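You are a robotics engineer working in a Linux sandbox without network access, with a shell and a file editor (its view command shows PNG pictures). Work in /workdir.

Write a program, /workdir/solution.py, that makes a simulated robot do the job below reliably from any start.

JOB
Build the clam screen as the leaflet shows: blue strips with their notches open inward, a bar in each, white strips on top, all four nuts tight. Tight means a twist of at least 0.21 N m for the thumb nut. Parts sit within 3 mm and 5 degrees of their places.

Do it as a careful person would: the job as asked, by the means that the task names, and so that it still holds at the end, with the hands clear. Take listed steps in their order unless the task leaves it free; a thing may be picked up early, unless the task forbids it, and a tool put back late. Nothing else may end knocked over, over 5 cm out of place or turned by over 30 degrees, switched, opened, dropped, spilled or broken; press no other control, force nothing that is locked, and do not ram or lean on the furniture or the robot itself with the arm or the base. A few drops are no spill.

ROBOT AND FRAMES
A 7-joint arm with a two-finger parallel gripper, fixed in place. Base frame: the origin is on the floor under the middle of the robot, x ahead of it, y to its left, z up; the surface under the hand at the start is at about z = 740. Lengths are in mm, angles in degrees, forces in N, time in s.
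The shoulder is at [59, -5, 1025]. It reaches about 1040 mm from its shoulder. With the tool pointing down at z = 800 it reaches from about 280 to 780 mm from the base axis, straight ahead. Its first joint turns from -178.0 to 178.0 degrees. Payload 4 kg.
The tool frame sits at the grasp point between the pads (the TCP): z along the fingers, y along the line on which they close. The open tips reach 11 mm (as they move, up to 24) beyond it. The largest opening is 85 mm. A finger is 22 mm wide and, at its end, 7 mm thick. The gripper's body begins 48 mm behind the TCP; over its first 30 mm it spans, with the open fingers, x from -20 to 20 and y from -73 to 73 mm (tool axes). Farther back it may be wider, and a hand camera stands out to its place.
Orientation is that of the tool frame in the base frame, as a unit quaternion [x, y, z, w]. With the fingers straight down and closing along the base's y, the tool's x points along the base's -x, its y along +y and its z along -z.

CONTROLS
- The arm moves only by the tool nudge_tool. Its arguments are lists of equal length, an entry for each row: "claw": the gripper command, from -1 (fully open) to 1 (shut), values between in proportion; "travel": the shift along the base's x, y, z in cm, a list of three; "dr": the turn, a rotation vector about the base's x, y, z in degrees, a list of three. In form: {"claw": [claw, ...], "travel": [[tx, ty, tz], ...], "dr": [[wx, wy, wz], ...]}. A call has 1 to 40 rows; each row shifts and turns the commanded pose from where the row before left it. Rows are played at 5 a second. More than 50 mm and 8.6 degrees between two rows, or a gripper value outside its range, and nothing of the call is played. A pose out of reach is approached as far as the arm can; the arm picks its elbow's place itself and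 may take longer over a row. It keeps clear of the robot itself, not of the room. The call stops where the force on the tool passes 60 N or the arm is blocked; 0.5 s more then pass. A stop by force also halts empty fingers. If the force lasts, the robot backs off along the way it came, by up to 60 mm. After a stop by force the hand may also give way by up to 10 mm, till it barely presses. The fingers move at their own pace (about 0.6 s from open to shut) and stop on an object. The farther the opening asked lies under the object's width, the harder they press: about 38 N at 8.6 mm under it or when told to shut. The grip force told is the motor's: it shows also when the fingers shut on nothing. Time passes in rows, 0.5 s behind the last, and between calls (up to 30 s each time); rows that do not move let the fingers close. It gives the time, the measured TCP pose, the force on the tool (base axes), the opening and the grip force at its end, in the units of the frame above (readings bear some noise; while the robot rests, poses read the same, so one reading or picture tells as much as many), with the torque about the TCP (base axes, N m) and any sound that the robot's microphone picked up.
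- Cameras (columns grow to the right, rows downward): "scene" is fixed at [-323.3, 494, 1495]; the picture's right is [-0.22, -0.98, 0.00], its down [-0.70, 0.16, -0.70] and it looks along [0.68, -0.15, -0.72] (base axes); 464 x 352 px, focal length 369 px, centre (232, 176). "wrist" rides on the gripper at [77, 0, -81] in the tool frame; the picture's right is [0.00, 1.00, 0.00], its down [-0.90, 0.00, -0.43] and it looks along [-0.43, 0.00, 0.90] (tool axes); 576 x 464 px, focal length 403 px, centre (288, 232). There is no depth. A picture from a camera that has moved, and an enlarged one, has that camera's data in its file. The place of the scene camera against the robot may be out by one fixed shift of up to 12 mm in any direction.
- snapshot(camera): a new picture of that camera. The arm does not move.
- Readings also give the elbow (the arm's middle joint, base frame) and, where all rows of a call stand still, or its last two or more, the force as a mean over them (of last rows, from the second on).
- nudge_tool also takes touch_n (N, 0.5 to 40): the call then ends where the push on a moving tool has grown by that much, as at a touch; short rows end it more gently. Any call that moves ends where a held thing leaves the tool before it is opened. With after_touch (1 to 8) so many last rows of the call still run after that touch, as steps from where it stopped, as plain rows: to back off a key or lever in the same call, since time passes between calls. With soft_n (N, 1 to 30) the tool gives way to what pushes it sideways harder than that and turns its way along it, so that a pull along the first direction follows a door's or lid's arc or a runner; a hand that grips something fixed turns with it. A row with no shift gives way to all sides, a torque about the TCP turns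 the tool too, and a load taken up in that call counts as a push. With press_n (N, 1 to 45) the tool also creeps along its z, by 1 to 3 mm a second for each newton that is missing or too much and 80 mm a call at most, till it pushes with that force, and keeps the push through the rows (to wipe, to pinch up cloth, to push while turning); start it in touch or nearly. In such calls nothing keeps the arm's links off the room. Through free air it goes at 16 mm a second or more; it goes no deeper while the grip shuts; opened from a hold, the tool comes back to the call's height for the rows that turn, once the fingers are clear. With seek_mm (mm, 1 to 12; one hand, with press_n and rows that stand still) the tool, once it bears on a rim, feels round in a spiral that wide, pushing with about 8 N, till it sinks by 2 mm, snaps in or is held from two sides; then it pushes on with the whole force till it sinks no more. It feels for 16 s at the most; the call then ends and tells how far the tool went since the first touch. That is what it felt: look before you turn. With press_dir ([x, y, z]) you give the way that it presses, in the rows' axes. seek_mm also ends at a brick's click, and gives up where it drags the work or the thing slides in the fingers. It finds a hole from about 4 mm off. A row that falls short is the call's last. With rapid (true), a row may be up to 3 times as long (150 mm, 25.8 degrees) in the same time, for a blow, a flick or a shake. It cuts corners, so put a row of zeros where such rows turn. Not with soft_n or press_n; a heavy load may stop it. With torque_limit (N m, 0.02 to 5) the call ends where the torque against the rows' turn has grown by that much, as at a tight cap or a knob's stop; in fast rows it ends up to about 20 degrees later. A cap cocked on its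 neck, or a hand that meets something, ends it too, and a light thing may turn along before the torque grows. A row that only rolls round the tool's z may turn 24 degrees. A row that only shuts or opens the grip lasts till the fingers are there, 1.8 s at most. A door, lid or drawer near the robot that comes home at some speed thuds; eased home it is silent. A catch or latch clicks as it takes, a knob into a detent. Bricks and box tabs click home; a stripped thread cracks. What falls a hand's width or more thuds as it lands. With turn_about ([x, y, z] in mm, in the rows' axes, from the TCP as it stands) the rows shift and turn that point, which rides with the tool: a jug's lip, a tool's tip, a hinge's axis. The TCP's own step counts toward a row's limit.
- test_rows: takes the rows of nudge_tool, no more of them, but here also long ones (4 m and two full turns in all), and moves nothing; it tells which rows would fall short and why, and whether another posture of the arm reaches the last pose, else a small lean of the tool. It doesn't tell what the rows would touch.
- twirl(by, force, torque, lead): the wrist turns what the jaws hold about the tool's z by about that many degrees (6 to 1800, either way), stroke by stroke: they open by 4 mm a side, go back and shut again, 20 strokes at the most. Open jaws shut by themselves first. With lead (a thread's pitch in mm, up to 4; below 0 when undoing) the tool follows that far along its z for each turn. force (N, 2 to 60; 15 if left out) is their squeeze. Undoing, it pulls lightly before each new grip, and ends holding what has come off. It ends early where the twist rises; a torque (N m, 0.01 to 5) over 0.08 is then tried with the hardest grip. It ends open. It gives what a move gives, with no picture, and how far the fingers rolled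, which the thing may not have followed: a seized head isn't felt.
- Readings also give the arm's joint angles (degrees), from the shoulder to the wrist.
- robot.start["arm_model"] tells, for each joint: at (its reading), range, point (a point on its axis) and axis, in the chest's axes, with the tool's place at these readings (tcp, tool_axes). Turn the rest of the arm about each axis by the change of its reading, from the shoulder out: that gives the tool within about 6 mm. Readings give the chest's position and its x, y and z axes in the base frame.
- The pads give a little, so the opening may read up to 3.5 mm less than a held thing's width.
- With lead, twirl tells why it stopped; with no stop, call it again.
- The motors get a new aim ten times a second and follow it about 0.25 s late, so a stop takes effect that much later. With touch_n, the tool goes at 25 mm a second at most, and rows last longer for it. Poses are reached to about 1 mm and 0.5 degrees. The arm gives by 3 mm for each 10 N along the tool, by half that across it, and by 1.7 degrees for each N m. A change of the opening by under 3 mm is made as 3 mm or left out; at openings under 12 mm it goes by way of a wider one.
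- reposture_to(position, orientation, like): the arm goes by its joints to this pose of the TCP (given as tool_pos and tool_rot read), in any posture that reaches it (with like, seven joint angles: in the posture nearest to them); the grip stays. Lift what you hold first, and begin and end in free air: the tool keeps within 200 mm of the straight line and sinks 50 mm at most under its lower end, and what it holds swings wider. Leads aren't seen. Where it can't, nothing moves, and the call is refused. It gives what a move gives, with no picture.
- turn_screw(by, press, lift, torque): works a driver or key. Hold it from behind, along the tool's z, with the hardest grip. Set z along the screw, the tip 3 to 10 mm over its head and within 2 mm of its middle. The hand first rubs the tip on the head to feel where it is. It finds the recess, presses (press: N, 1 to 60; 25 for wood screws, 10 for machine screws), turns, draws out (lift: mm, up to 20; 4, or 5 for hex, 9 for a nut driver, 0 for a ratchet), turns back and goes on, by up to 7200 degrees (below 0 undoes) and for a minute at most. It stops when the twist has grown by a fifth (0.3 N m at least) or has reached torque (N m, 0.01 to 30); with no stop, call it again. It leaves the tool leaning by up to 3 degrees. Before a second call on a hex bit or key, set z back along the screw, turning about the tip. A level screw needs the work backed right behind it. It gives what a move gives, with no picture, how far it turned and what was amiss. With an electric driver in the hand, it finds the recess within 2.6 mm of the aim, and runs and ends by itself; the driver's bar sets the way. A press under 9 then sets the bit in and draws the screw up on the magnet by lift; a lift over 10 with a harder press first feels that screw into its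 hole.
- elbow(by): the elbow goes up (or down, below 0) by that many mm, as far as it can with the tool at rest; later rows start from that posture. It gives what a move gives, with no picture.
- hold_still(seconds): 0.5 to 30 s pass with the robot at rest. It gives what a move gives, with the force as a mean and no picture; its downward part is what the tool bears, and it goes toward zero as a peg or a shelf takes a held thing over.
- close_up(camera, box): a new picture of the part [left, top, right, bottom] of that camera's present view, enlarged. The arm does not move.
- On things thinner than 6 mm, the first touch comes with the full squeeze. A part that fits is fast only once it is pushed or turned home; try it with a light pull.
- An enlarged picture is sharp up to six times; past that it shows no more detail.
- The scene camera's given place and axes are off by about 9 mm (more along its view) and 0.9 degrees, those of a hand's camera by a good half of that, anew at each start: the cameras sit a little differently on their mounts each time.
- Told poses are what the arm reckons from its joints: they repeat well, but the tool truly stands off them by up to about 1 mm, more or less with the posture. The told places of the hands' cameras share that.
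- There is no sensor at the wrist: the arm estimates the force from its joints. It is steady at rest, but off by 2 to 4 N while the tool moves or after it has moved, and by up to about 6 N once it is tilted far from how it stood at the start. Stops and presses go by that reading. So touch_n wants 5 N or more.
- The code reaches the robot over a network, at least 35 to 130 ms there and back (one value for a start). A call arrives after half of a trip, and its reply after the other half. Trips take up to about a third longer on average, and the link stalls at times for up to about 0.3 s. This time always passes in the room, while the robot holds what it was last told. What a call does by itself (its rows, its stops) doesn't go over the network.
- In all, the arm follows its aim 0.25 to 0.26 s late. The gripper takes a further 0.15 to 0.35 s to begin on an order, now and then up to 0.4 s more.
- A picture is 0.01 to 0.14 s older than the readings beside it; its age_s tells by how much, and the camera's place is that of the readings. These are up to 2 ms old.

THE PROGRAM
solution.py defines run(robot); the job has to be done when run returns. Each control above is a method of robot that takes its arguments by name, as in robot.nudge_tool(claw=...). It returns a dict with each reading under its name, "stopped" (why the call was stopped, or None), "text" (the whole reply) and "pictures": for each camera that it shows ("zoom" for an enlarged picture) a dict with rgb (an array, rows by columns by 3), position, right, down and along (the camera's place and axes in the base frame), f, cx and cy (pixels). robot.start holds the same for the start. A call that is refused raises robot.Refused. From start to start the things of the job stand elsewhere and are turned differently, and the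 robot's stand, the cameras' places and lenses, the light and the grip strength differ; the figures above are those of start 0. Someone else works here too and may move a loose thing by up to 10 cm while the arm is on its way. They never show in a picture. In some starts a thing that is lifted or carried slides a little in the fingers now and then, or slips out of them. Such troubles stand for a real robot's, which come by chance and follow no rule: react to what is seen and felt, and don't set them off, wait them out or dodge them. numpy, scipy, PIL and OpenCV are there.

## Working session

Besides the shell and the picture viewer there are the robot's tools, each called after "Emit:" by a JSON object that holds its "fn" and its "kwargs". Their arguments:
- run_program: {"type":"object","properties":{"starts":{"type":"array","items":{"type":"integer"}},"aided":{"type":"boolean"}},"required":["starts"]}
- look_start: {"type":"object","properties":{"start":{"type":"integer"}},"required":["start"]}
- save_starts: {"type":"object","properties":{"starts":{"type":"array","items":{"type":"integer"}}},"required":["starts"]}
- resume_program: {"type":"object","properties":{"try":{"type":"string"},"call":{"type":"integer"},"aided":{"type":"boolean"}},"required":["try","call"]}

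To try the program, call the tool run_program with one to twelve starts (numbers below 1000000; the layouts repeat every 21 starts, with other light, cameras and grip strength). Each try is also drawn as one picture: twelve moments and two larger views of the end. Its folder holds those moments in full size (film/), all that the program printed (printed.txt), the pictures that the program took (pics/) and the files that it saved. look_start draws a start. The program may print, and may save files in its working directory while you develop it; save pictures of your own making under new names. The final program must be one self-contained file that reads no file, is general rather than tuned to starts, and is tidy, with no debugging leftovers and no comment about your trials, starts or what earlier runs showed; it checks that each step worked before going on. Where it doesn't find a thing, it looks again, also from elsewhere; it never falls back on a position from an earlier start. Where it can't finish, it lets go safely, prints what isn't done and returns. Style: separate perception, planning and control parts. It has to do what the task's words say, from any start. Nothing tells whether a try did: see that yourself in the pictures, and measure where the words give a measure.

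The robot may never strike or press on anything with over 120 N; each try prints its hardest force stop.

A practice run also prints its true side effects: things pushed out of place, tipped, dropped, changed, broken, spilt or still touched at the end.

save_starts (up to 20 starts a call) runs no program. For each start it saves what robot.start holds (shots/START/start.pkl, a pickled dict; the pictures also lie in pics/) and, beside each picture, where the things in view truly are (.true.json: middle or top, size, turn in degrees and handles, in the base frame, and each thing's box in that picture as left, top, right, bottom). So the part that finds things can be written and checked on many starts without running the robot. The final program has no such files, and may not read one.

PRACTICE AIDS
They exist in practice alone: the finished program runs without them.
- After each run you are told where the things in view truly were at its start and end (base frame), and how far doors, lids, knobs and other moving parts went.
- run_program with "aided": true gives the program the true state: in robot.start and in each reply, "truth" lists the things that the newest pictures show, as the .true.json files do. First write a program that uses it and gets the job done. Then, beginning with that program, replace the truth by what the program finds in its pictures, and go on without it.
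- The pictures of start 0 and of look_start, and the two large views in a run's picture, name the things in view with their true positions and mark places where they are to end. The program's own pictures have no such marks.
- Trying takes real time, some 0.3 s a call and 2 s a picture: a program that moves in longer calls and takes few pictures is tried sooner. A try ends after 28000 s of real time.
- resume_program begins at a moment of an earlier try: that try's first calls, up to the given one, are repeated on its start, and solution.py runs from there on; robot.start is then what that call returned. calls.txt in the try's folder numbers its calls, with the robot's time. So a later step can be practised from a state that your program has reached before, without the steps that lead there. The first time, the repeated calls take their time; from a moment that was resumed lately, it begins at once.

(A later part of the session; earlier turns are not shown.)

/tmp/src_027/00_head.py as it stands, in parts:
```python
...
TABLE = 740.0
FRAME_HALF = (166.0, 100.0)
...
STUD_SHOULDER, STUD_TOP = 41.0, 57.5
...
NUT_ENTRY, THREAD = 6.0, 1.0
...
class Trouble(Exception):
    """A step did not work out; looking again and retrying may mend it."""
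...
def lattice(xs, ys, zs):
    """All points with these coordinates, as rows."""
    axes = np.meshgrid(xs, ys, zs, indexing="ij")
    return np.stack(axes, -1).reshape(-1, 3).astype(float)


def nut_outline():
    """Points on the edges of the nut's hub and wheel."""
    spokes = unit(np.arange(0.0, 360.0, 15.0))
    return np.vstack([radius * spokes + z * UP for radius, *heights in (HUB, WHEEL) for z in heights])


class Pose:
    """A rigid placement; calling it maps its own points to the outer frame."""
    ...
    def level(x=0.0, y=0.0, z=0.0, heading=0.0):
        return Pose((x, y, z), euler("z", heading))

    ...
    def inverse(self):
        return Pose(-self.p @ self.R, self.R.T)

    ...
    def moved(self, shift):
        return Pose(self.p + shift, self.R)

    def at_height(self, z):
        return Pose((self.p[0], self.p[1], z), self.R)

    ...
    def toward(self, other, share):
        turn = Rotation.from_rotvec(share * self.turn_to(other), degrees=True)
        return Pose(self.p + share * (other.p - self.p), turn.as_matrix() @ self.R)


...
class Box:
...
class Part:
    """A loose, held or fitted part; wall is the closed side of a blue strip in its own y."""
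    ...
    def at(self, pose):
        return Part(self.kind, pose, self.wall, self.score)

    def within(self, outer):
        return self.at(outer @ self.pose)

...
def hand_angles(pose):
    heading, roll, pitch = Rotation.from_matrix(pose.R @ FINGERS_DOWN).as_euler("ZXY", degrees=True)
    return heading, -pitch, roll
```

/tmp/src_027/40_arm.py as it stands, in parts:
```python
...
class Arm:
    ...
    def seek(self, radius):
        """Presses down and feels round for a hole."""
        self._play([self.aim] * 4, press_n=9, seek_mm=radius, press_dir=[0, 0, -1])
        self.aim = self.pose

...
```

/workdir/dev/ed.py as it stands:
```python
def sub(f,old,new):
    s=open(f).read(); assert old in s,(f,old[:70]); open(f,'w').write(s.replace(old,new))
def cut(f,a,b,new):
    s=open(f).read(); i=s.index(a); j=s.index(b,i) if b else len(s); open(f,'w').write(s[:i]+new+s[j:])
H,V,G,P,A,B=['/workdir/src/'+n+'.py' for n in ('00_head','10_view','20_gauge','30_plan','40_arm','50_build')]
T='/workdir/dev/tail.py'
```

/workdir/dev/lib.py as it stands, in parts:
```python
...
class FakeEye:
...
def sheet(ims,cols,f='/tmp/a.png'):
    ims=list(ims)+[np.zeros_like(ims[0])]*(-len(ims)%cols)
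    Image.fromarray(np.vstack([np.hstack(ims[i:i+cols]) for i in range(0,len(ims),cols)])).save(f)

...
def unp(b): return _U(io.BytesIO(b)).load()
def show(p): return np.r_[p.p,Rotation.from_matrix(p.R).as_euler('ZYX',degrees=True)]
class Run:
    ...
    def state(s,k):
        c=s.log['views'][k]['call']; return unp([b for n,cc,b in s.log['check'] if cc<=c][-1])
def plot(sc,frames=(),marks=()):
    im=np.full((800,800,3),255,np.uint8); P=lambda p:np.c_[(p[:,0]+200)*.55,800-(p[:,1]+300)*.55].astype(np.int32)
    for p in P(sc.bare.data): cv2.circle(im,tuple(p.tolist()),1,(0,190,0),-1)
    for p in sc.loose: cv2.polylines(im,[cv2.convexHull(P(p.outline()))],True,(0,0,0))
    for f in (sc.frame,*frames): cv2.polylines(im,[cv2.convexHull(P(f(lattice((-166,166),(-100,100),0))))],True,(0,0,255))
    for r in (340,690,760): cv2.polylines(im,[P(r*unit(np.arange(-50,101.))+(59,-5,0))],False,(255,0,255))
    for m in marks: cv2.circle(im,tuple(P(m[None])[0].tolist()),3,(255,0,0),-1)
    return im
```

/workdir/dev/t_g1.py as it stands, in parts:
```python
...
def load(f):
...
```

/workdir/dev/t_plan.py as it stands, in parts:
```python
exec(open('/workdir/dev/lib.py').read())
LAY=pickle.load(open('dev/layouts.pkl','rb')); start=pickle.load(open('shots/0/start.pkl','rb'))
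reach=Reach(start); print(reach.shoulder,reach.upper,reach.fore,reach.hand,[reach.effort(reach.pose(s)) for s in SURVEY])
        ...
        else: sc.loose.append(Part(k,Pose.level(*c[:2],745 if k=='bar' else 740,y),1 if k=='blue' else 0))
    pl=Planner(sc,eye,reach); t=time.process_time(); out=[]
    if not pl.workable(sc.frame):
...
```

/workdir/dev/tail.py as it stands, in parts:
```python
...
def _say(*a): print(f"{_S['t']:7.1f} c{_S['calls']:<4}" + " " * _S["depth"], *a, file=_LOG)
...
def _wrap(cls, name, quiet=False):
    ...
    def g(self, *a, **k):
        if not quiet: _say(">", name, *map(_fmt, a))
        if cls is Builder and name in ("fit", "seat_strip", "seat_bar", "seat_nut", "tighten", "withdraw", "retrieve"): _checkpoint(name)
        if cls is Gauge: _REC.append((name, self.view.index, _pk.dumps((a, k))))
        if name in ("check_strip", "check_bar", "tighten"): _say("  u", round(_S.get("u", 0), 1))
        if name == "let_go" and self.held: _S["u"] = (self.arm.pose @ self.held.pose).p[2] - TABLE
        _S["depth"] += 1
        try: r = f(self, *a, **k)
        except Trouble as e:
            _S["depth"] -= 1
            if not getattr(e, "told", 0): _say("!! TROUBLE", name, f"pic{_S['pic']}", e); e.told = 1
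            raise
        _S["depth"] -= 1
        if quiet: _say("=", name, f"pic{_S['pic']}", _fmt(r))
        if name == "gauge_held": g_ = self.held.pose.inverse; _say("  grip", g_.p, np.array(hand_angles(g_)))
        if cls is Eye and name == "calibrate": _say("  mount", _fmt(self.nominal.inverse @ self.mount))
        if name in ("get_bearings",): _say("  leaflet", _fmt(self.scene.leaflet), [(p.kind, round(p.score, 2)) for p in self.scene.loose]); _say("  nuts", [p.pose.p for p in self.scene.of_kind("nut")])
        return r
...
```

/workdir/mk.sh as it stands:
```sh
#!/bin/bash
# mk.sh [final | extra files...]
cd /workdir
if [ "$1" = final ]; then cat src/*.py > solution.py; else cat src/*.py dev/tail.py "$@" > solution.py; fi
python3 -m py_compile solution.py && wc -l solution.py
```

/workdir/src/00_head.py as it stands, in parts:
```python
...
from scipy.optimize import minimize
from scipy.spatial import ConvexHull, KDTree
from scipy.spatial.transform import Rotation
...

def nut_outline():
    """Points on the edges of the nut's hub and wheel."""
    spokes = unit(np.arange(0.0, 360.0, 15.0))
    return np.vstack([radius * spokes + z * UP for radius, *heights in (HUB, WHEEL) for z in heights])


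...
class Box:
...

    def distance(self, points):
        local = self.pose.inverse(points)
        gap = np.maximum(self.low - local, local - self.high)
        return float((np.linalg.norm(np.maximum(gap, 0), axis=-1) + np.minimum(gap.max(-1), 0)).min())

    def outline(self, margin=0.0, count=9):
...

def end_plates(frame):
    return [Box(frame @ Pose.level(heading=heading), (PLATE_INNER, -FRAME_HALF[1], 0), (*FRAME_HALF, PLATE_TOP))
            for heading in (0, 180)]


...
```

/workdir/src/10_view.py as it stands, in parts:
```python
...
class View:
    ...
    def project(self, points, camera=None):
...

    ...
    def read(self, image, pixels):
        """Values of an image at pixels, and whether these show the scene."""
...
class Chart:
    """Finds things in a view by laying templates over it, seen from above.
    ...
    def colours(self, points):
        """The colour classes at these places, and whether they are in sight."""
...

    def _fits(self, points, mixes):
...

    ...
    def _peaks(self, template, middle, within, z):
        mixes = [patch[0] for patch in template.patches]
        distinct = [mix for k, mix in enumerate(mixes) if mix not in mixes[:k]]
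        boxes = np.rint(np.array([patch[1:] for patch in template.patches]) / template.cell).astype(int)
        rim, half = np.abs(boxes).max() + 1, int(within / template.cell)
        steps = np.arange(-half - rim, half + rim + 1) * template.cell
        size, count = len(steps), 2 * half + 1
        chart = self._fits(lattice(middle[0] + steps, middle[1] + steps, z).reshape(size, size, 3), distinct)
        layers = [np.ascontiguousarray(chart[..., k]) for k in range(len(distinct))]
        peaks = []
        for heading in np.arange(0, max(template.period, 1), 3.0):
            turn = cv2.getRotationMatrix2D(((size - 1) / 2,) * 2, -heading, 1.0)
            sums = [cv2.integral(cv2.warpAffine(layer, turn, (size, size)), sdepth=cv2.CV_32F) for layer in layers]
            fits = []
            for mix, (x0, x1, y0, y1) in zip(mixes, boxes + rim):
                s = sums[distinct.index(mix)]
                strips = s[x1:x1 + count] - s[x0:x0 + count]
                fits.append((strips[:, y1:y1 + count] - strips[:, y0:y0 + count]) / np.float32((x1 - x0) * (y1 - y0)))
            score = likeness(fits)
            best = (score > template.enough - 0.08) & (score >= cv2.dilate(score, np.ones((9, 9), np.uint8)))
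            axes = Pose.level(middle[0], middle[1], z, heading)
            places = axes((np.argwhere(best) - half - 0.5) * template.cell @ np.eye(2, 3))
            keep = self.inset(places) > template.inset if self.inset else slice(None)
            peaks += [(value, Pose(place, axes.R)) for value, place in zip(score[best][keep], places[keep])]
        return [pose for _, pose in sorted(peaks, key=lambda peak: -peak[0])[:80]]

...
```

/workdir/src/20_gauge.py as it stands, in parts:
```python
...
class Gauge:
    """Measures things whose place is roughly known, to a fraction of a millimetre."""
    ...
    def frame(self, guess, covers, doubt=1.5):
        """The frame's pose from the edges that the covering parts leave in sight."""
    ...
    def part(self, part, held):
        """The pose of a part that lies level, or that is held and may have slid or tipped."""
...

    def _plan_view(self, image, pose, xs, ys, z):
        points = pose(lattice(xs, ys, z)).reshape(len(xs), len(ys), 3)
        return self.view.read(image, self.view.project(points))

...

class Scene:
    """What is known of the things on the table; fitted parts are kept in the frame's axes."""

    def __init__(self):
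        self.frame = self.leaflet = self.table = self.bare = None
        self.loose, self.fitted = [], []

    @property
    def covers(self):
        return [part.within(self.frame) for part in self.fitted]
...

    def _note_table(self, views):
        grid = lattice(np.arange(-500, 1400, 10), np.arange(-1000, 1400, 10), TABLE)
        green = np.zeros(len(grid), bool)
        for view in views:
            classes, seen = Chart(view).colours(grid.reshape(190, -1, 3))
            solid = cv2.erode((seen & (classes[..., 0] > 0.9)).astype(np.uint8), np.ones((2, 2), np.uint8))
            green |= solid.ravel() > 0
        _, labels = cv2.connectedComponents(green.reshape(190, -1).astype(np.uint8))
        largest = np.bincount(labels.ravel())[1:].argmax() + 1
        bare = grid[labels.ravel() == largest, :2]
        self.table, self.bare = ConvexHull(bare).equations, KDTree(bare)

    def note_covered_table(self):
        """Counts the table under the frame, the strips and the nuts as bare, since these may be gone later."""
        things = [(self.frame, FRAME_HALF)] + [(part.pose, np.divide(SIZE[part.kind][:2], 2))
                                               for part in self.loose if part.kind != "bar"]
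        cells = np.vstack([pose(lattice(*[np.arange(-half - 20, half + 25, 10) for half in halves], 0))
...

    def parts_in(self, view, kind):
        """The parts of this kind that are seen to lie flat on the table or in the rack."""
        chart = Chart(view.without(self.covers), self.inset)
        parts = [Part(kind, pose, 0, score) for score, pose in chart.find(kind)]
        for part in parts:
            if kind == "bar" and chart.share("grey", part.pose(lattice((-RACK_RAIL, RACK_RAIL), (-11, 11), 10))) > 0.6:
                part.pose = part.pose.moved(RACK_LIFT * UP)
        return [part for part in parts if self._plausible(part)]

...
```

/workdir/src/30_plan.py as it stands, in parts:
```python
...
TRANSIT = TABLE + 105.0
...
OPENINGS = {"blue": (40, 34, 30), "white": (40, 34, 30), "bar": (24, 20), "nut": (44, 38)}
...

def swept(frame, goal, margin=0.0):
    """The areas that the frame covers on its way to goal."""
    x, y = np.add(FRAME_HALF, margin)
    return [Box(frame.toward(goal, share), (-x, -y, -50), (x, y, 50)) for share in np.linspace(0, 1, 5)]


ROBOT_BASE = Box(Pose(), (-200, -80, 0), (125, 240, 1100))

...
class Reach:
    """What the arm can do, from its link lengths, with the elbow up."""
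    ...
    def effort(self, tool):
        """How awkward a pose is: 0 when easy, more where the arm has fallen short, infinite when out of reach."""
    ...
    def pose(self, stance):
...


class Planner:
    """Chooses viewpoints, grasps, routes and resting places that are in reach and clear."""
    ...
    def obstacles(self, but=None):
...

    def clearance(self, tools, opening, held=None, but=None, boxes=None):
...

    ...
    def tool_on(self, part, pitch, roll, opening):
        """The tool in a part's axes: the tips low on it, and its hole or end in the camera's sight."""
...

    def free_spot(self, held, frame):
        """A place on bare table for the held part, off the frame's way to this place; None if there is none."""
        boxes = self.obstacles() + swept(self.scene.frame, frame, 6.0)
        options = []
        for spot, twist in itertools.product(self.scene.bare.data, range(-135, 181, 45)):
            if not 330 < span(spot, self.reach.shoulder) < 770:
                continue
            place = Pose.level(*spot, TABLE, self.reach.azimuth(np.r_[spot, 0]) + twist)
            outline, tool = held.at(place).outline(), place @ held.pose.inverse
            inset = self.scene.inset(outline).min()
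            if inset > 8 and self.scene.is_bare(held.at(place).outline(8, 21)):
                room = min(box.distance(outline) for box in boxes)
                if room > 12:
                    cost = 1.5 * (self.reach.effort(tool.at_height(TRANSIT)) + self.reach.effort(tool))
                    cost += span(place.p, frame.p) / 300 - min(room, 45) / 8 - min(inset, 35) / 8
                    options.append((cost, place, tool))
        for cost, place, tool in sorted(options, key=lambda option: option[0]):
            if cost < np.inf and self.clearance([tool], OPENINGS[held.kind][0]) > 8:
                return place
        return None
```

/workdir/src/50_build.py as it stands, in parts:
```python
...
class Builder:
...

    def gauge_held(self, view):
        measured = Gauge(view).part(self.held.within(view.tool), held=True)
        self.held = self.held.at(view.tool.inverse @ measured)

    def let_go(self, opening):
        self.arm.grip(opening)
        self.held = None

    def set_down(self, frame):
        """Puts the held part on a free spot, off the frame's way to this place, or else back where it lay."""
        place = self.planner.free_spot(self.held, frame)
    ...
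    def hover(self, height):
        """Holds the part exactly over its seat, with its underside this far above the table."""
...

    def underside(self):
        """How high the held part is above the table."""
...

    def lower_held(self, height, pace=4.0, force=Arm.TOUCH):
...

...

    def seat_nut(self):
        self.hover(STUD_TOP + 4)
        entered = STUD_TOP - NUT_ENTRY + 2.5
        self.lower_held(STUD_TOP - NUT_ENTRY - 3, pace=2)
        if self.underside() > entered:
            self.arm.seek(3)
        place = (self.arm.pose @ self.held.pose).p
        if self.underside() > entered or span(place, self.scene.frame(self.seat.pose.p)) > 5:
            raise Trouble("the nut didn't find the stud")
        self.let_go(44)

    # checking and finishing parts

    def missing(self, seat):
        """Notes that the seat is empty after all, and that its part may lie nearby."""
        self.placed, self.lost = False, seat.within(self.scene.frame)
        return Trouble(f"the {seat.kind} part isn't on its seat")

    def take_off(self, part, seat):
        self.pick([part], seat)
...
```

```bash
cd /workdir && cat > dev/show.sh <<'E'
#!/bin/bash
# show.sh run t0 t1 [drop-regex]
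awk -v a=$2 -v b=$3 '$1>a && $1<b' /workdir/runs/$1*/log.txt | sed -e 's/  */ /g' -e 's/ -\?0\. -\?0\. *\]/]/g' -e "s/{'touch_n': \([0-9.]*\)}/T\1/" -e 's/stopped in row \([0-9]*\): the force on the tool changed.*/TOUCH\1/' -e "${Q:-s/ q \[[^]]*\]//}" -e 's/ c[0-9]* / /' | grep -v "spot_frame\|find_frame\|> fit\|recover\|stranger_in\|> let_go\|> look_for\|> find \|> pick\|sight_lost\|= gauge_held\|= grasp\|${4:-zzzz}" | cut -c1-${W:-150}
E
chmod +x dev/show.sh; grep '= frame' runs/029_start257/log.txt | awk '{print $1,$6,$7,$8,$9,$10}' | tail -22 | tr '\n' ';'; echo; W=260 dev/show.sh 029_start257 1165 1205 'zzz'; python3 - <<'E'
import re,glob,numpy as np
for d in sorted(glob.glob('/workdir/runs/029*')):
    L=open(d+'/log.txt').read().split('\n'); kind=None; out={}
    for l in L:
        m=re.search(r'> pick \[(\w+)\[',l)
        if m: kind=m.group(1)
        m=re.search(r'grip \[([^]]*)\] \[([^]]*)\]',l)
        if m and kind in('bar','nut'): a=np.array(m.group(1).split(),float); b=np.array(m.group(2).split(),float); out.setdefault(kind,[]).append(f'{a[1]:.1f}/{b[0]:.1f}' if kind=='bar' else f'{a[0]:.1f},{a[1]:.1f}')
    print(d[-3:],*[k+' '+' '.join(v) for k,v in out.items()])
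E
```

```text
461.9 [421.32 483.41 740. 145.37 0.;472.1 [420.78 483.71 740. 145.4 0.;487.7 [420.93 483.92 740. 145.38 0.;503.4 [421.66 484.16 740. 145.61 0.;521.1 [421.85 483.49 740. 145.41 0.;534.8 [421.97 483.66 740. 145.47 0.;550.4 [422.06 483.55 740. 145.37 0.;564.2 [422.41 484.07 740. 145.48 0.;579.1 [422.21 484.28 740. 145.43 0.;594.4 [421.31 484.94 740. 145.39 0.;610.8 [420.08 483.01 740. 145.36 0.;644.8 [421.03 483.1 740. 145.41 0.;678.7 [421.77 484.84 740. 145.35 0.;702.9 [420.52 482.45 740. 145.33 0.;718.5 [421.45 484.99 740. 145.31 0.;940.5 [422.48 484.28 740. 145.5 0.;1167.5 [421. 485.31 740. 145.13 0.;1187.0 [416.83 487.77 740. 144.59 0.;1190.1 [416.58 486.1 740. 144.25 0.;1407.7 [418.05 486.37 740. 144.58 0.;1434.8 [422.54 456.46 740. 145.41 0.;1438.0 [424.17 455.12 740. 145.39 0.;
 1167.5 . nudge 11 [458.2, 316.6, 835.8] F [-0.9, -1.0, -1.3] w 26.7 
 1167.5 = part pic110 [455.95 314.63 809.08 25.39 -0.14 -0.01]
 1167.5 grip [ 3.06 0.69 26.9 ] [ 0. -7. 0.]
 1167.5 = frame pic110 [421. 485.31 740. 145.13]
 1167.5 > seat_nut
 1167.5 > hover 61.50
 1169.3 . nudge 5 [492.1, 335.9, 828.3] F [-1.2, 0.1, 0.5] w 26.7 
 1170.9 . nudge 5 [491.9, 335.7, 828.2] F [-0.6, -1.7, -0.3] w 26.7 
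 1172.5 . nudge 5 [492.0, 335.9, 828.6] F [-0.5, -0.5, -1.8] w 26.7 
 1174.1 . nudge 5 [492.5, 336.4, 828.7] F [-0.2, -1.4, -0.6] w 26.7 
 1175.8 . nudge 5 [492.1, 336.3, 828.5] F [-0.4, -1.6, 0.0] w 26.7 
 1175.8 = underside pic110 61.60
 1177.7 . nudge 7 T8.0 [492.8, 335.8, 823.7] F [0.3, -1.6, -1.0] w 26.0 TOUCH7
 1177.7 = underside pic110 56.80
 1184.1 . nudge 4 {'press_n': 9, 'seek_mm': 3, 'press_dir': [0, 0, -1]} [486.9, 333.6, 817.4] F [1.3, -0.8, -1.3] w 26.0 stopped in row 4: it sank and bears again, or is held from two sides; the commanded pose is now the measured o {'the tool went since the fi
 1184.1 = underside pic110 50.51
 1184.1 !! TROUBLE seat_nut pic110 the nut didn't find the stud
 1187.0 . nudge 11 [375.9, 445.4, 1137.6] F [-0.5, -2.1, -1.6] w 26.4 
 1187.0 = frame pic111 [416.83 487.77 740. 144.59]
 1187.0 > line_up
 1190.1 . nudge 11 [450.4, 320.3, 836.7] F [-0.2, -1.1, -0.4] w 26.4 
 1190.1 = part pic112 [448.91 318.99 809.61 24.83 -0.06 -0.08]
 1190.1 grip [ 2.28 0.45 26.9 ] [ 0. -7. 0.]
 1190.1 = frame pic112 [416.58 486.1 740. 144.25]
 1190.1 > seat_nut
 1190.1 > hover 61.50
 1191.9 . nudge 5 [485.0, 335.2, 828.1] F [0.9, -2.2, -0.5] w 26.0 
 1191.9 = underside pic112 61.20
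 1193.9 . nudge 7 T8.0 [484.5, 335.0, 823.3] F [-1.1, -2.0, -0.7] w 26.0 TOUCH7
 1193.9 = underside pic112 56.40
 1196.5 . nudge 4 {'press_n': 9, 'seek_mm': 3, 'press_dir': [0, 0, -1]} [484.8, 334.4, 818.2] F [0.0, -3.2, -0.5] w 26.0 stopped in row 4: it sank and bears again, or is held from two sides; the commanded pose is now the measured o {'the tool went since the fi
 1196.5 = underside pic112 51.29
 1197.7 . nudge 1 [484.8, 334.4, 818.2] F [0.2, -2.8, -1.0] w 44.0 
 1197.7 > tighten nut[-143. 85. 51.5 0.]w0
 1197.7 u 51.3
 1199.1 . nudge 4 [483.2, 333.2, 845.2] F [-1.6, -0.9, -1.3] w 44.0 
 1199.1 = part pic113 [483.08 332.88 791.5 24.3]
 1200.9 . nudge 5 [483.4, 333.1, 834.9] F [-1.5, -0.6, -0.1] w 44.0 
 1202.4 . nudge 4 T8.0 [483.0, 333.4, 818.5] F [0.0, -1.9, 0.4] w 44.0 
 1202.4 > screw_down 6.30
210 bar 1.2/-0.9 0.9/-0.3 1.0/-0.3 1.0/-0.2 0.9/-0.1 0.9/-0.3 0.8/-0.1 0.9/-0.2 nut -0.4,0.5 1.6,0.6 2.3,0.5 2.8,0.6
234 bar 0.0/0.4 0.1/0.3 0.3/0.1 0.1/0.2 0.2/0.2 0.1/0.4 0.2/0.3 0.2/0.1 nut 0.0,-0.1 1.3,0.1 2.2,0.1 1.8,0.0
257 bar 1.2/-0.9 1.2/-1.0 1.1/-0.8 1.1/-0.8 0.7/-0.4 0.8/-0.5 0.6/-0.1 0.2/-0.1 0.9/-0.4 nut 0.2,0.7 -2.0,0.7 3.1,0.7 2.3,0.5 -1.7,0.7 -1.3,0.8
282 bar 0.0/-0.0 -0.1/0.3 0.0/0.0 -0.1/0.4 0.2/0.1 0.3/0.1 -0.7/0.2 -0.8/-0.0 nut -0.4,-0.2 -0.3,-0.1 -0.6,-0.2 1.4,-0.2
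304
326 bar -0.0/0.3 -0.2/0.6 0.0/-0.0 0.0/0.0 -0.2/0.3 -0.1/0.4 0.0/0.3 -0.1/0.5 nut -0.3,-0.7 0.1,-0.7 1.0,-0.8 2.2,-0.8
```

```bash
cd /workdir && W=400 dev/show.sh 029_start257 1407 1436 'zzz' | tail -12; cat > dev/t_nuts.py <<'E'
import re,glob,sys,numpy as np
num=lambda s:np.array(re.findall(r'-?[\d.]+',s),float)
for d in sorted(glob.glob('/workdir/runs/0[1-9]*')):
    if len(sys.argv)>1 and not any(a in d for a in sys.argv[1:]): continue
    try: L=open(d+'/log.txt').read().split('\n')
    except: continue
    out=[]; strips=[]
    for i,l in enumerate(L):
        if '> seat_strip' in l:
            g=[x for x in L[i-4:i] if ' grip [' in x]
            if g: a=num(g[-1].split('grip')[1]); strips.append(f'{a[1]:.1f}/{a[3]:.1f}')
        if '> seat_nut' not in l: continue
        try:
            g=num([x for x in L[i-4:i] if ' grip [' in x][-1].split('grip')[1]); h=num([x for x in L[i-5:i] if '= part' in x][-1].split('[')[1])[3]
        except IndexError: continue
        j=i+1; P=[]
        while j<len(L) and '> let_go' not in L[j] and 'TROUBLE' not in L[j] and '> tighten' not in L[j]:
            m=re.search(r'nudge \d+ +(\{.*?\})? *\[([^]]*)\] F',L[j])
            if m: P.append((m.group(1) or '',num(m.group(2))))
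            j+=1
        hov=[p for o,p in P if not o]; n=len(hov); c,s=np.cos(np.radians(h)),np.sin(np.radians(h))
        dd=P[-1][1]-hov[-1]; seek=any('seek' in o for o,_ in P)
        out.append(f"({g[0]:.1f},{g[1]:.1f} p{g[4]:.0f} n{n} {'S' if seek else '-'} {dd[0]*c+dd[1]*s:.1f},{-dd[0]*s+dd[1]*c:.1f})")
    if out: print(d.split('/')[-1].replace('start',''),' '.join(strips),'|',' '.join(out))
E
python3 dev/t_nuts.py
```

```text
 1414.5 . nudge 5 [349.4, 637.4, 827.3] F [-0.8, -1.4, -1.4] w 26.0 
 1416.1 . nudge 5 [349.1, 637.5, 828.0] F [-0.2, -1.0, -0.9] w 26.0 
 1416.1 = underside pic116 61.80
 1418.0 . nudge 7 T8.0 [349.2, 637.4, 822.1] F [-0.9, -1.5, 0.5] w 26.0 TOUCH7
 1418.0 = underside pic116 55.90
 1430.6 . nudge 4 {'press_n': 9, 'seek_mm': 3, 'press_dir': [0, 0, -1]} [355.4, 629.8, 816.6] F [-2.2, 2.2, 7.0] w 26.0 {'the tool went since the first touch': [5.9, -7.1, -0.4]} 
 1430.6 = underside pic116 50.42
 1430.6 !! TROUBLE seat_nut pic116 the nut didn't find the stud
 1433.3 . nudge 10 [380.3, 436.3, 1047.2] F [-1.3, -2.6, 0.3] w 26.0 
 1434.8 . nudge 3 [385.0, 409.9, 1078.8] F [-0.9, -1.8, -1.0] w 26.0 
 1434.8 = frame pic118 [422.54 456.46 740. 145.41]
 1434.8 > line_up
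013_19 0.2/0.1 0.3/-0.2 0.2/-0.1 0.2/-0.0 0.2/-0.1 | (-1.1,0.4 p7 n5 - 0.0,0.0)
017_22 -0.1/0.0 -0.2/0.1 -0.1/-0.3 -0.1/-0.2 | (0.1,-0.1 p-0 n3 - 0.0,0.0) (-0.4,-0.1 p-0 n4 - 0.0,0.0) (0.3,-0.1 p-0 n4 - 0.0,0.0) (0.1,-0.2 p-0 n3 - 0.0,0.0)
017_23 0.7/-0.1 0.7/-0.3 0.7/-0.2 0.7/-0.2 | (2.0,0.7 p-7 n2 - 0.0,0.0) (2.3,0.8 p-7 n2 S 0.0,0.0) (1.5,0.8 p-7 n4 - 0.0,0.0)
017_34 0.2/-0.3 0.2/-0.1 0.2/-0.0 0.1/-0.3 | (0.6,0.2 p-0 n4 - 0.0,0.0) (2.1,0.1 p-7 n4 - 0.0,0.0) (2.0,0.2 p-7 n4 - 0.0,0.0) (3.9,0.4 p-7 n2 S 0.0,0.0)
018_44 0.8/0.0 0.7/-0.0 0.8/-0.2 0.9/-0.0 | (1.6,0.9 p-7 n1 - -0.4,-0.5) (1.9,0.7 p-7 n3 S -3.7,0.2) (1.6,0.8 p-7 n2 S -3.4,-0.5) (1.1,0.9 p-7 n2 - -0.0,-1.2)
018_49 -0.4/0.0 -0.5/0.2 -0.4/0.1 -0.3/-0.1 | (-0.3,-0.4 p-0 n3 - -1.0,0.2) (-0.1,-0.3 p-0 n3 - -0.1,0.1) (1.8,-0.2 p-14 n1 S 2.3,-0.4) (2.3,-0.6 p-20 n1 S 2.5,-0.4)
020_48 0.1/0.0 0.1/0.2 -0.0/-0.3 0.0/-0.2 | (0.3,0.1 p-0 n3 - -0.2,0.4) (-2.7,0.1 p7 n1 - 0.1,-0.5) (-0.6,0.1 p-0 n5 - 0.2,-0.3) (-0.1,0.1 p-0 n4 - 0.7,0.4)
022_46 0.1/0.1 0.1/0.1 0.2/0.2 0.1/0.3 | (-0.5,0.3 p-0 n5 - 0.1,-0.6) (-0.2,0.3 p-0 n5 - -0.1,-0.4) (0.3,0.3 p-0 n1 - -0.2,-0.2) (0.0,0.3 p-0 n3 - -0.4,0.1)
022_50 -0.3/0.1 -0.3/0.2 -0.3/0.2 -0.3/0.1 | (0.4,-0.4 p-0 n1 S 0.1,0.7) (0.9,-0.3 p-0 n4 - 0.4,0.5) (0.3,-0.3 p-0 n1 S -1.9,1.6) (-1.6,-0.4 p7 n4 - -0.2,0.2)
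026_59 0.3/0.1 0.4/-0.1 0.3/0.1 0.4/0.0 | (-0.3,0.4 p-0 n1 - -0.2,-0.6) (-2.2,0.4 p7 n5 - 0.2,-0.6) (-1.1,-5.0 p0 n5 S -9.4,-7.9)
028_48 -0.2/0.1 -0.2/0.1 -0.2/0.1 -0.2/-0.1 | (-0.1,-0.1 p-0 n5 - 0.4,0.4) (-1.4,-0.1 p7 n2 - -0.2,-0.4) (-0.1,-0.2 p-0 n5 - -0.3,-0.0) (0.6,-0.1 p-0 n3 - 0.4,0.5)
028_59 0.5/-0.1 0.4/-0.2 0.4/0.0 0.5/-0.1 | (0.1,0.4 p-0 n5 - -0.1,-0.2) (-3.4,0.4 p7 n2 - -0.1,-0.5) (-0.1,0.6 p-0 n1 - -0.1,-0.2) (-3.2,0.5 p14 n1 - -0.0,0.3)
029_210 0.5/0.0 0.5/-0.1 0.6/0.0 0.5/-0.2 | (-0.4,0.5 p-0 n3 - -0.7,-0.2) (1.6,0.6 p-7 n1 - -0.1,-0.2) (2.3,0.5 p-7 n1 - 0.2,-0.3) (2.8,0.6 p-7 n2 S -1.8,-4.0)
029_234 -0.0/-0.0 -0.1/-0.1 0.0/-0.2 0.1/-0.3 | (0.0,-0.1 p-0 n1 - -0.0,0.3) (1.3,0.1 p-7 n1 - 0.1,-0.2) (2.2,0.1 p-7 n1 - -0.1,-0.1) (1.8,0.0 p-7 n5 - -0.5,0.2)
029_257 0.7/-0.1 0.6/-0.0 0.7/-0.1 0.7/-0.3 | (0.2,0.7 p-0 n1 - -0.5,-0.7) (-2.0,0.7 p7 n1 S -4.4,0.5) (3.1,0.7 p-7 n5 S -5.9,-0.2) (2.3,0.5 p-7 n1 S -0.5,-0.6) (-1.7,0.7 p7 n5 S -2.6,-9.6) (-1.3,0.8 p7 n3 S -0.2,-1.8)
029_282 -0.2/0.1 -0.2/0.0 -0.1/0.3 -0.2/-0.2 | (-0.4,-0.2 p-0 n5 - -0.6,0.3) (-0.3,-0.1 p-0 n1 - -0.1,-0.1) (-0.6,-0.2 p-0 n5 - 0.5,0.4) (1.4,-0.2 p-7 n1 - -0.0,0.6)
029_326 -0.7/0.3 -0.7/0.2 -0.7/0.2 -0.6/0.3 | (-0.3,-0.7 p-0 n3 - -0.6,0.6) (0.1,-0.7 p-0 n1 S -0.1,0.6) (1.0,-0.8 p-7 n3 - -0.2,0.5) (2.2,-0.8 p-7 n2 S 0.1,0.9)
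```

```bash
cd /workdir && python3 - <<'E'
exec(open('dev/ed.py').read())
sub(H,'''    def distance(self, points):
        local = self.pose.inverse(points)
        gap = np.maximum(self.low - local, local - self.high)
        return float((np.linalg.norm(np.maximum(gap, 0), axis=-1) + np.minimum(gap.max(-1), 0)).min())
''','''    def distances(self, points):
        """How far each point lies outside it; negative within."""
        local = self.pose.inverse(points)
        gap = np.maximum(self.low - local, local - self.high)
        return np.linalg.norm(np.maximum(gap, 0), axis=-1) + np.minimum(gap.max(-1), 0)

    def distance(self, points):
        return float(self.distances(points).min())
''')
sub(H,'from scipy.spatial import ConvexHull, KDTree','from scipy.spatial import ConvexHull')
sub(H,'''def end_plates(frame):''','''def frame_area(frame, margin=0.0):
    x, y = np.add(FRAME_HALF, margin)
    return Box(frame, (-x, -y, -50), (x, y, 50))


def end_plates(frame):''')
cut(P,'def swept(','ROBOT_BASE =','''def swept(frame, goal, margin=0.0):
    """The areas that the frame covers on its way to goal."""
    return [frame_area(frame.toward(goal, share), margin) for share in np.linspace(0, 1, 5)]


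''')
sub(G,'''class Scene:
''','''def plan_grid(xs, ys, z):
    """Points on a level, as an array of one row for each x."""
    return lattice(xs, ys, z).reshape(len(xs), len(ys), 3)


CELL = 10
SURROUNDINGS = plan_grid(np.arange(-500, 1400, CELL), np.arange(-1000, 1400, CELL), TABLE)


class Scene:
''')
cut(G,'    def _note_table(','    def parts_in(','''    def _note_table(self, views):
        """Takes the largest green area for the bare table, and its hull for the table's edge."""
        green = np.zeros(SURROUNDINGS.shape[:2], np.uint8)
        for view in views:
            classes, seen = Chart(view).colours(SURROUNDINGS)
            green |= cv2.erode((seen & (classes[..., 0] > 0.9)).astype(np.uint8), np.ones((2, 2), np.uint8))
        _, labels = cv2.connectedComponents(green)
        self.bare = labels == np.bincount(labels.ravel())[1:].argmax() + 1
        self.table = ConvexHull(SURROUNDINGS[self.bare, :2]).equations

    def note_covered_table(self):
        """Counts the table under the frame, the strips and the nuts as bare, since these may be gone later."""
        for box in [frame_area(self.frame)] + [part.box for part in self.loose if part.kind != "bar"]:
            self.bare |= box.distances(SURROUNDINGS) < 25

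''')
# plan_grid belongs to geometry
s=open(G).read(); i=s.index('def plan_grid('); j=s.index('CELL = 10'); f=s[i:j]; open(G,'w').write(s[:i]+s[j:])
sub(H,'def nut_outline():',f+'def nut_outline():')
sub(G,'''        points = pose(lattice(xs, ys, z)).reshape(len(xs), len(ys), 3)
        return self.view.read(image, self.view.project(points))''','''        return self.view.read(image, self.view.project(pose(plan_grid(xs, ys, z))))''')
sub(V,'self._fits(lattice(middle[0] + steps, middle[1] + steps, z).reshape(size, size, 3), distinct)','self._fits(plan_grid(middle[0] + steps, middle[1] + steps, z), distinct)')
cut(P,'    def free_spot(',None,'''    def free_spot(self, held, frame):
        """A place on bare table for the held part, off the frame's way to this place; None if there is none."""
        best, least = None, np.inf
        for cost, x, y, heading in self._vacancies(held, frame):
            if cost >= least:
                break
            place = Pose.level(x, y, TABLE, heading)
            tool = place @ held.pose.inverse
            cost += 1.5 * (self.reach.effort(tool.at_height(TRANSIT)) + self.reach.effort(tool))
            if cost < least and self.clearance([tool], OPENINGS[held.kind][0]) > 8:
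                best, least = place, cost
        return best

    def _vacancies(self, held, frame):
        """Rows of (cost, x, y, heading) where a part could lie; the roomy ones near the frame first."""
        scene, around = self.scene, np.arange(-17, 18) * CELL
        room = np.min([box.distances(SURROUNDINGS) for box in self.obstacles() + swept(scene.frame, frame, 6.0)], 0)
        inset = scene.inset(SURROUNDINGS)
        merit = np.where(scene.bare & (room > 6) & (inset > 2), np.minimum(room, 38) + np.minimum(inset, 28), 0)
        radius, way = (np.linalg.norm((SURROUNDINGS - point)[..., :2], axis=-1) for point in (self.reach.shoulder, frame.p))
        rows = []
        for heading in range(0, 360, 15):
            footprint = held.at(Pose.level(heading=heading)).box.distances(plan_grid(around, around, 0)) < 9
            worst = cv2.erode(merit, footprint.astype(np.uint8))
            free = (worst > 0) & (330 < radius) & (radius < 770)
            rows.append(np.c_[(way / 300 - worst / 8)[free], SURROUNDINGS[free, :2], np.full(free.sum(), heading)])
        rows = np.vstack(rows)
        return rows[rows[:, 0].argsort()]

''')
cut(B,'    def gauge_held(','    def let_go','''    def gauge_held(self, view):
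        """Measures how the held part sits. Across the pads it can only be in the middle, and a bar in line."""
        grip = Gauge(view).part(self.held.within(view.tool), held=True).inverse @ view.tool
        x, y, z = grip.p
        if abs(y) > 3:
            raise Trouble(f"the {self.held.kind} part sits askew in the fingers")
        turn = self.held.pose.R.T if self.held.kind == "bar" else grip.R
        self.held = self.held.at(Pose((x, 0, z), turn).inverse)

''')
cut(B,'    def seat_nut(','    # checking and','''    def seat_nut(self):
        """Sets the nut on its stud. Feeling for the stud may draw the frame along."""
        self.hover(STUD_TOP + 4)
        entered = STUD_TOP - NUT_ENTRY + 2.5
        self.lower_held(STUD_TOP - NUT_ENTRY - 3, pace=2)
        if self.underside() > entered:
            self.arm.seek(3)
        if self.underside() > entered:
            raise Trouble("the nut didn't find the stud")
        drawn = self.held.within(self.arm.pose).pose.p - self.scene.frame(self.seat.pose.p)
        self.scene.frame = self.scene.frame.moved(drawn * (1, 1, 0))
        self.let_go(44)

''')
sub('dev/lib.py','P(sc.bare.data)','P(SURROUNDINGS[sc.bare])')
sub('dev/t_plan.py',"    pl=Planner(sc,eye,reach);","    sc.note_covered_table(); pl=Planner(sc,eye,reach);")
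sub(T,'''if name == "gauge_held": g_ = self.held.pose.inverse; _say("  grip", g_.p, np.array(hand_angles(g_)))''','''if name == "part" and k.get("held"): g_ = r.inverse @ self.view.tool; _say("  grip", g_.p, np.array(hand_angles(g_)))''')
E
grep -n "is_bare\|KDTree" src/*.py; cat >> dev/t_plan.py <<'E'
E
python3 dev/t_plan.py 6 8; cat > /tmp/t_free.py <<'E'
exec(open('/workdir/dev/lib.py').read())
start=pickle.load(open('shots/0/start.pkl','rb')); reach=Reach(start); ims=[]
for run,k in (('027_start48',49),('029_start257',35)):
    R=Run(run); st=R.state(k); st0=unp(R.log['check'][0][2]); sc=Scene(); sc.__dict__.update(st0['scene']); V=[R.view(i) for i in range(1,12)]
    sc._note_table(V); sc.note_covered_table(); bare=sc.bare; sc.__dict__.update(st['scene']); sc.bare=bare
    pl=Planner(sc,FakeEye(),reach); extra=[]
    for kind in ('white','bar','nut'):
        p=Part(kind,Pose.level(0,0,TABLE)); held=p.at(pl.tool_on(p,-20 if kind=='white' else 55 if kind=='nut' else 0,0,40).inverse); t=time.process_time()
        s=pl.free_spot(held,sc.frame); print(kind,show(s) if s else None,round(time.process_time()-t,1)); extra+=[p.at(s)] if s else []
    sc.loose+=extra; ims.append(plot(sc,marks=[e.pose.p for e in extra])[150:750,100:750])
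sheet(ims,2)
E
python3 /tmp/t_free.py
```

```text
[  60.1    0.  1024.7] 420.7913734857217 314.45985435346114 309.5002746363889 [7.556325084064621e-18, 4.7004624755482664e-17, 4.0215861042800047e-17, 3.0091814495049375e-18, 1.0851795270526884e-17, 2.9985699418705383e-17, 5.009895870131207e-17, 7.944449892486798e-18, 2.637245257195704e-18, 3.6359034188327555e-18, 4.14596401430339e-19]
6 drag 136 12 nuts 3 t10.9 [670. 100.] [120. 670.] [720.  50.] b0 b-14 b0o20 b0 b0o20 b0 b0 b0 b0o20 b7 w-20 w-20 n0 n0 n0 [nut: list index out] t14
8 drag 29 21 nuts 0 t0.8 b0 b0 b0o20 b0 b0 b0 b0o20 b0/8 b0/15 b0/-15 w0 w0 n0 n0 n7o38 [nut: list index out] t3
white [ 730.  250.  740. -135.    0.    0.] 0.2
bar [690. 210. 740.  45.   0.   0.] 0.2
nut [750. 190. 740.  90.   0.   0.] 1.3
white [130. 480. 740. 135.   0.   0.] 0.2
bar [550. 270. 740.  30.   0.   0.] 0.2
nut [570. 260. 740. -60.   0.   0.] 4.1
```

View /tmp/a.png

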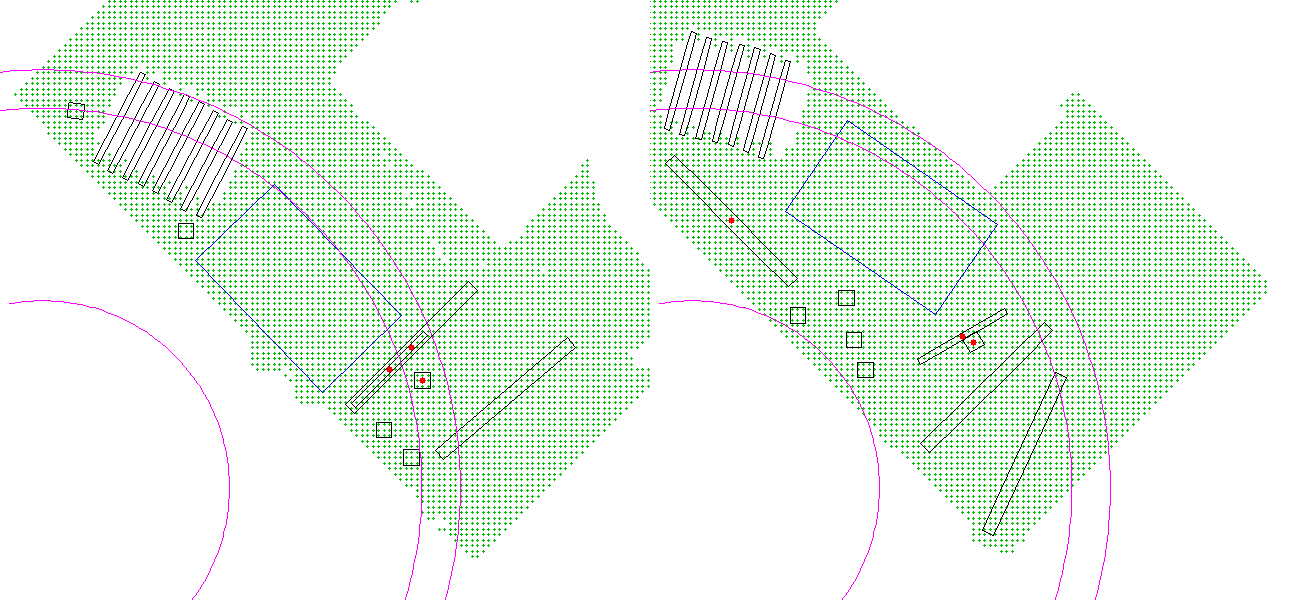

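```bash
cd /workdir && ./mk.sh && cp -r src /tmp/src_030
```

```text
2147 solution.py
```

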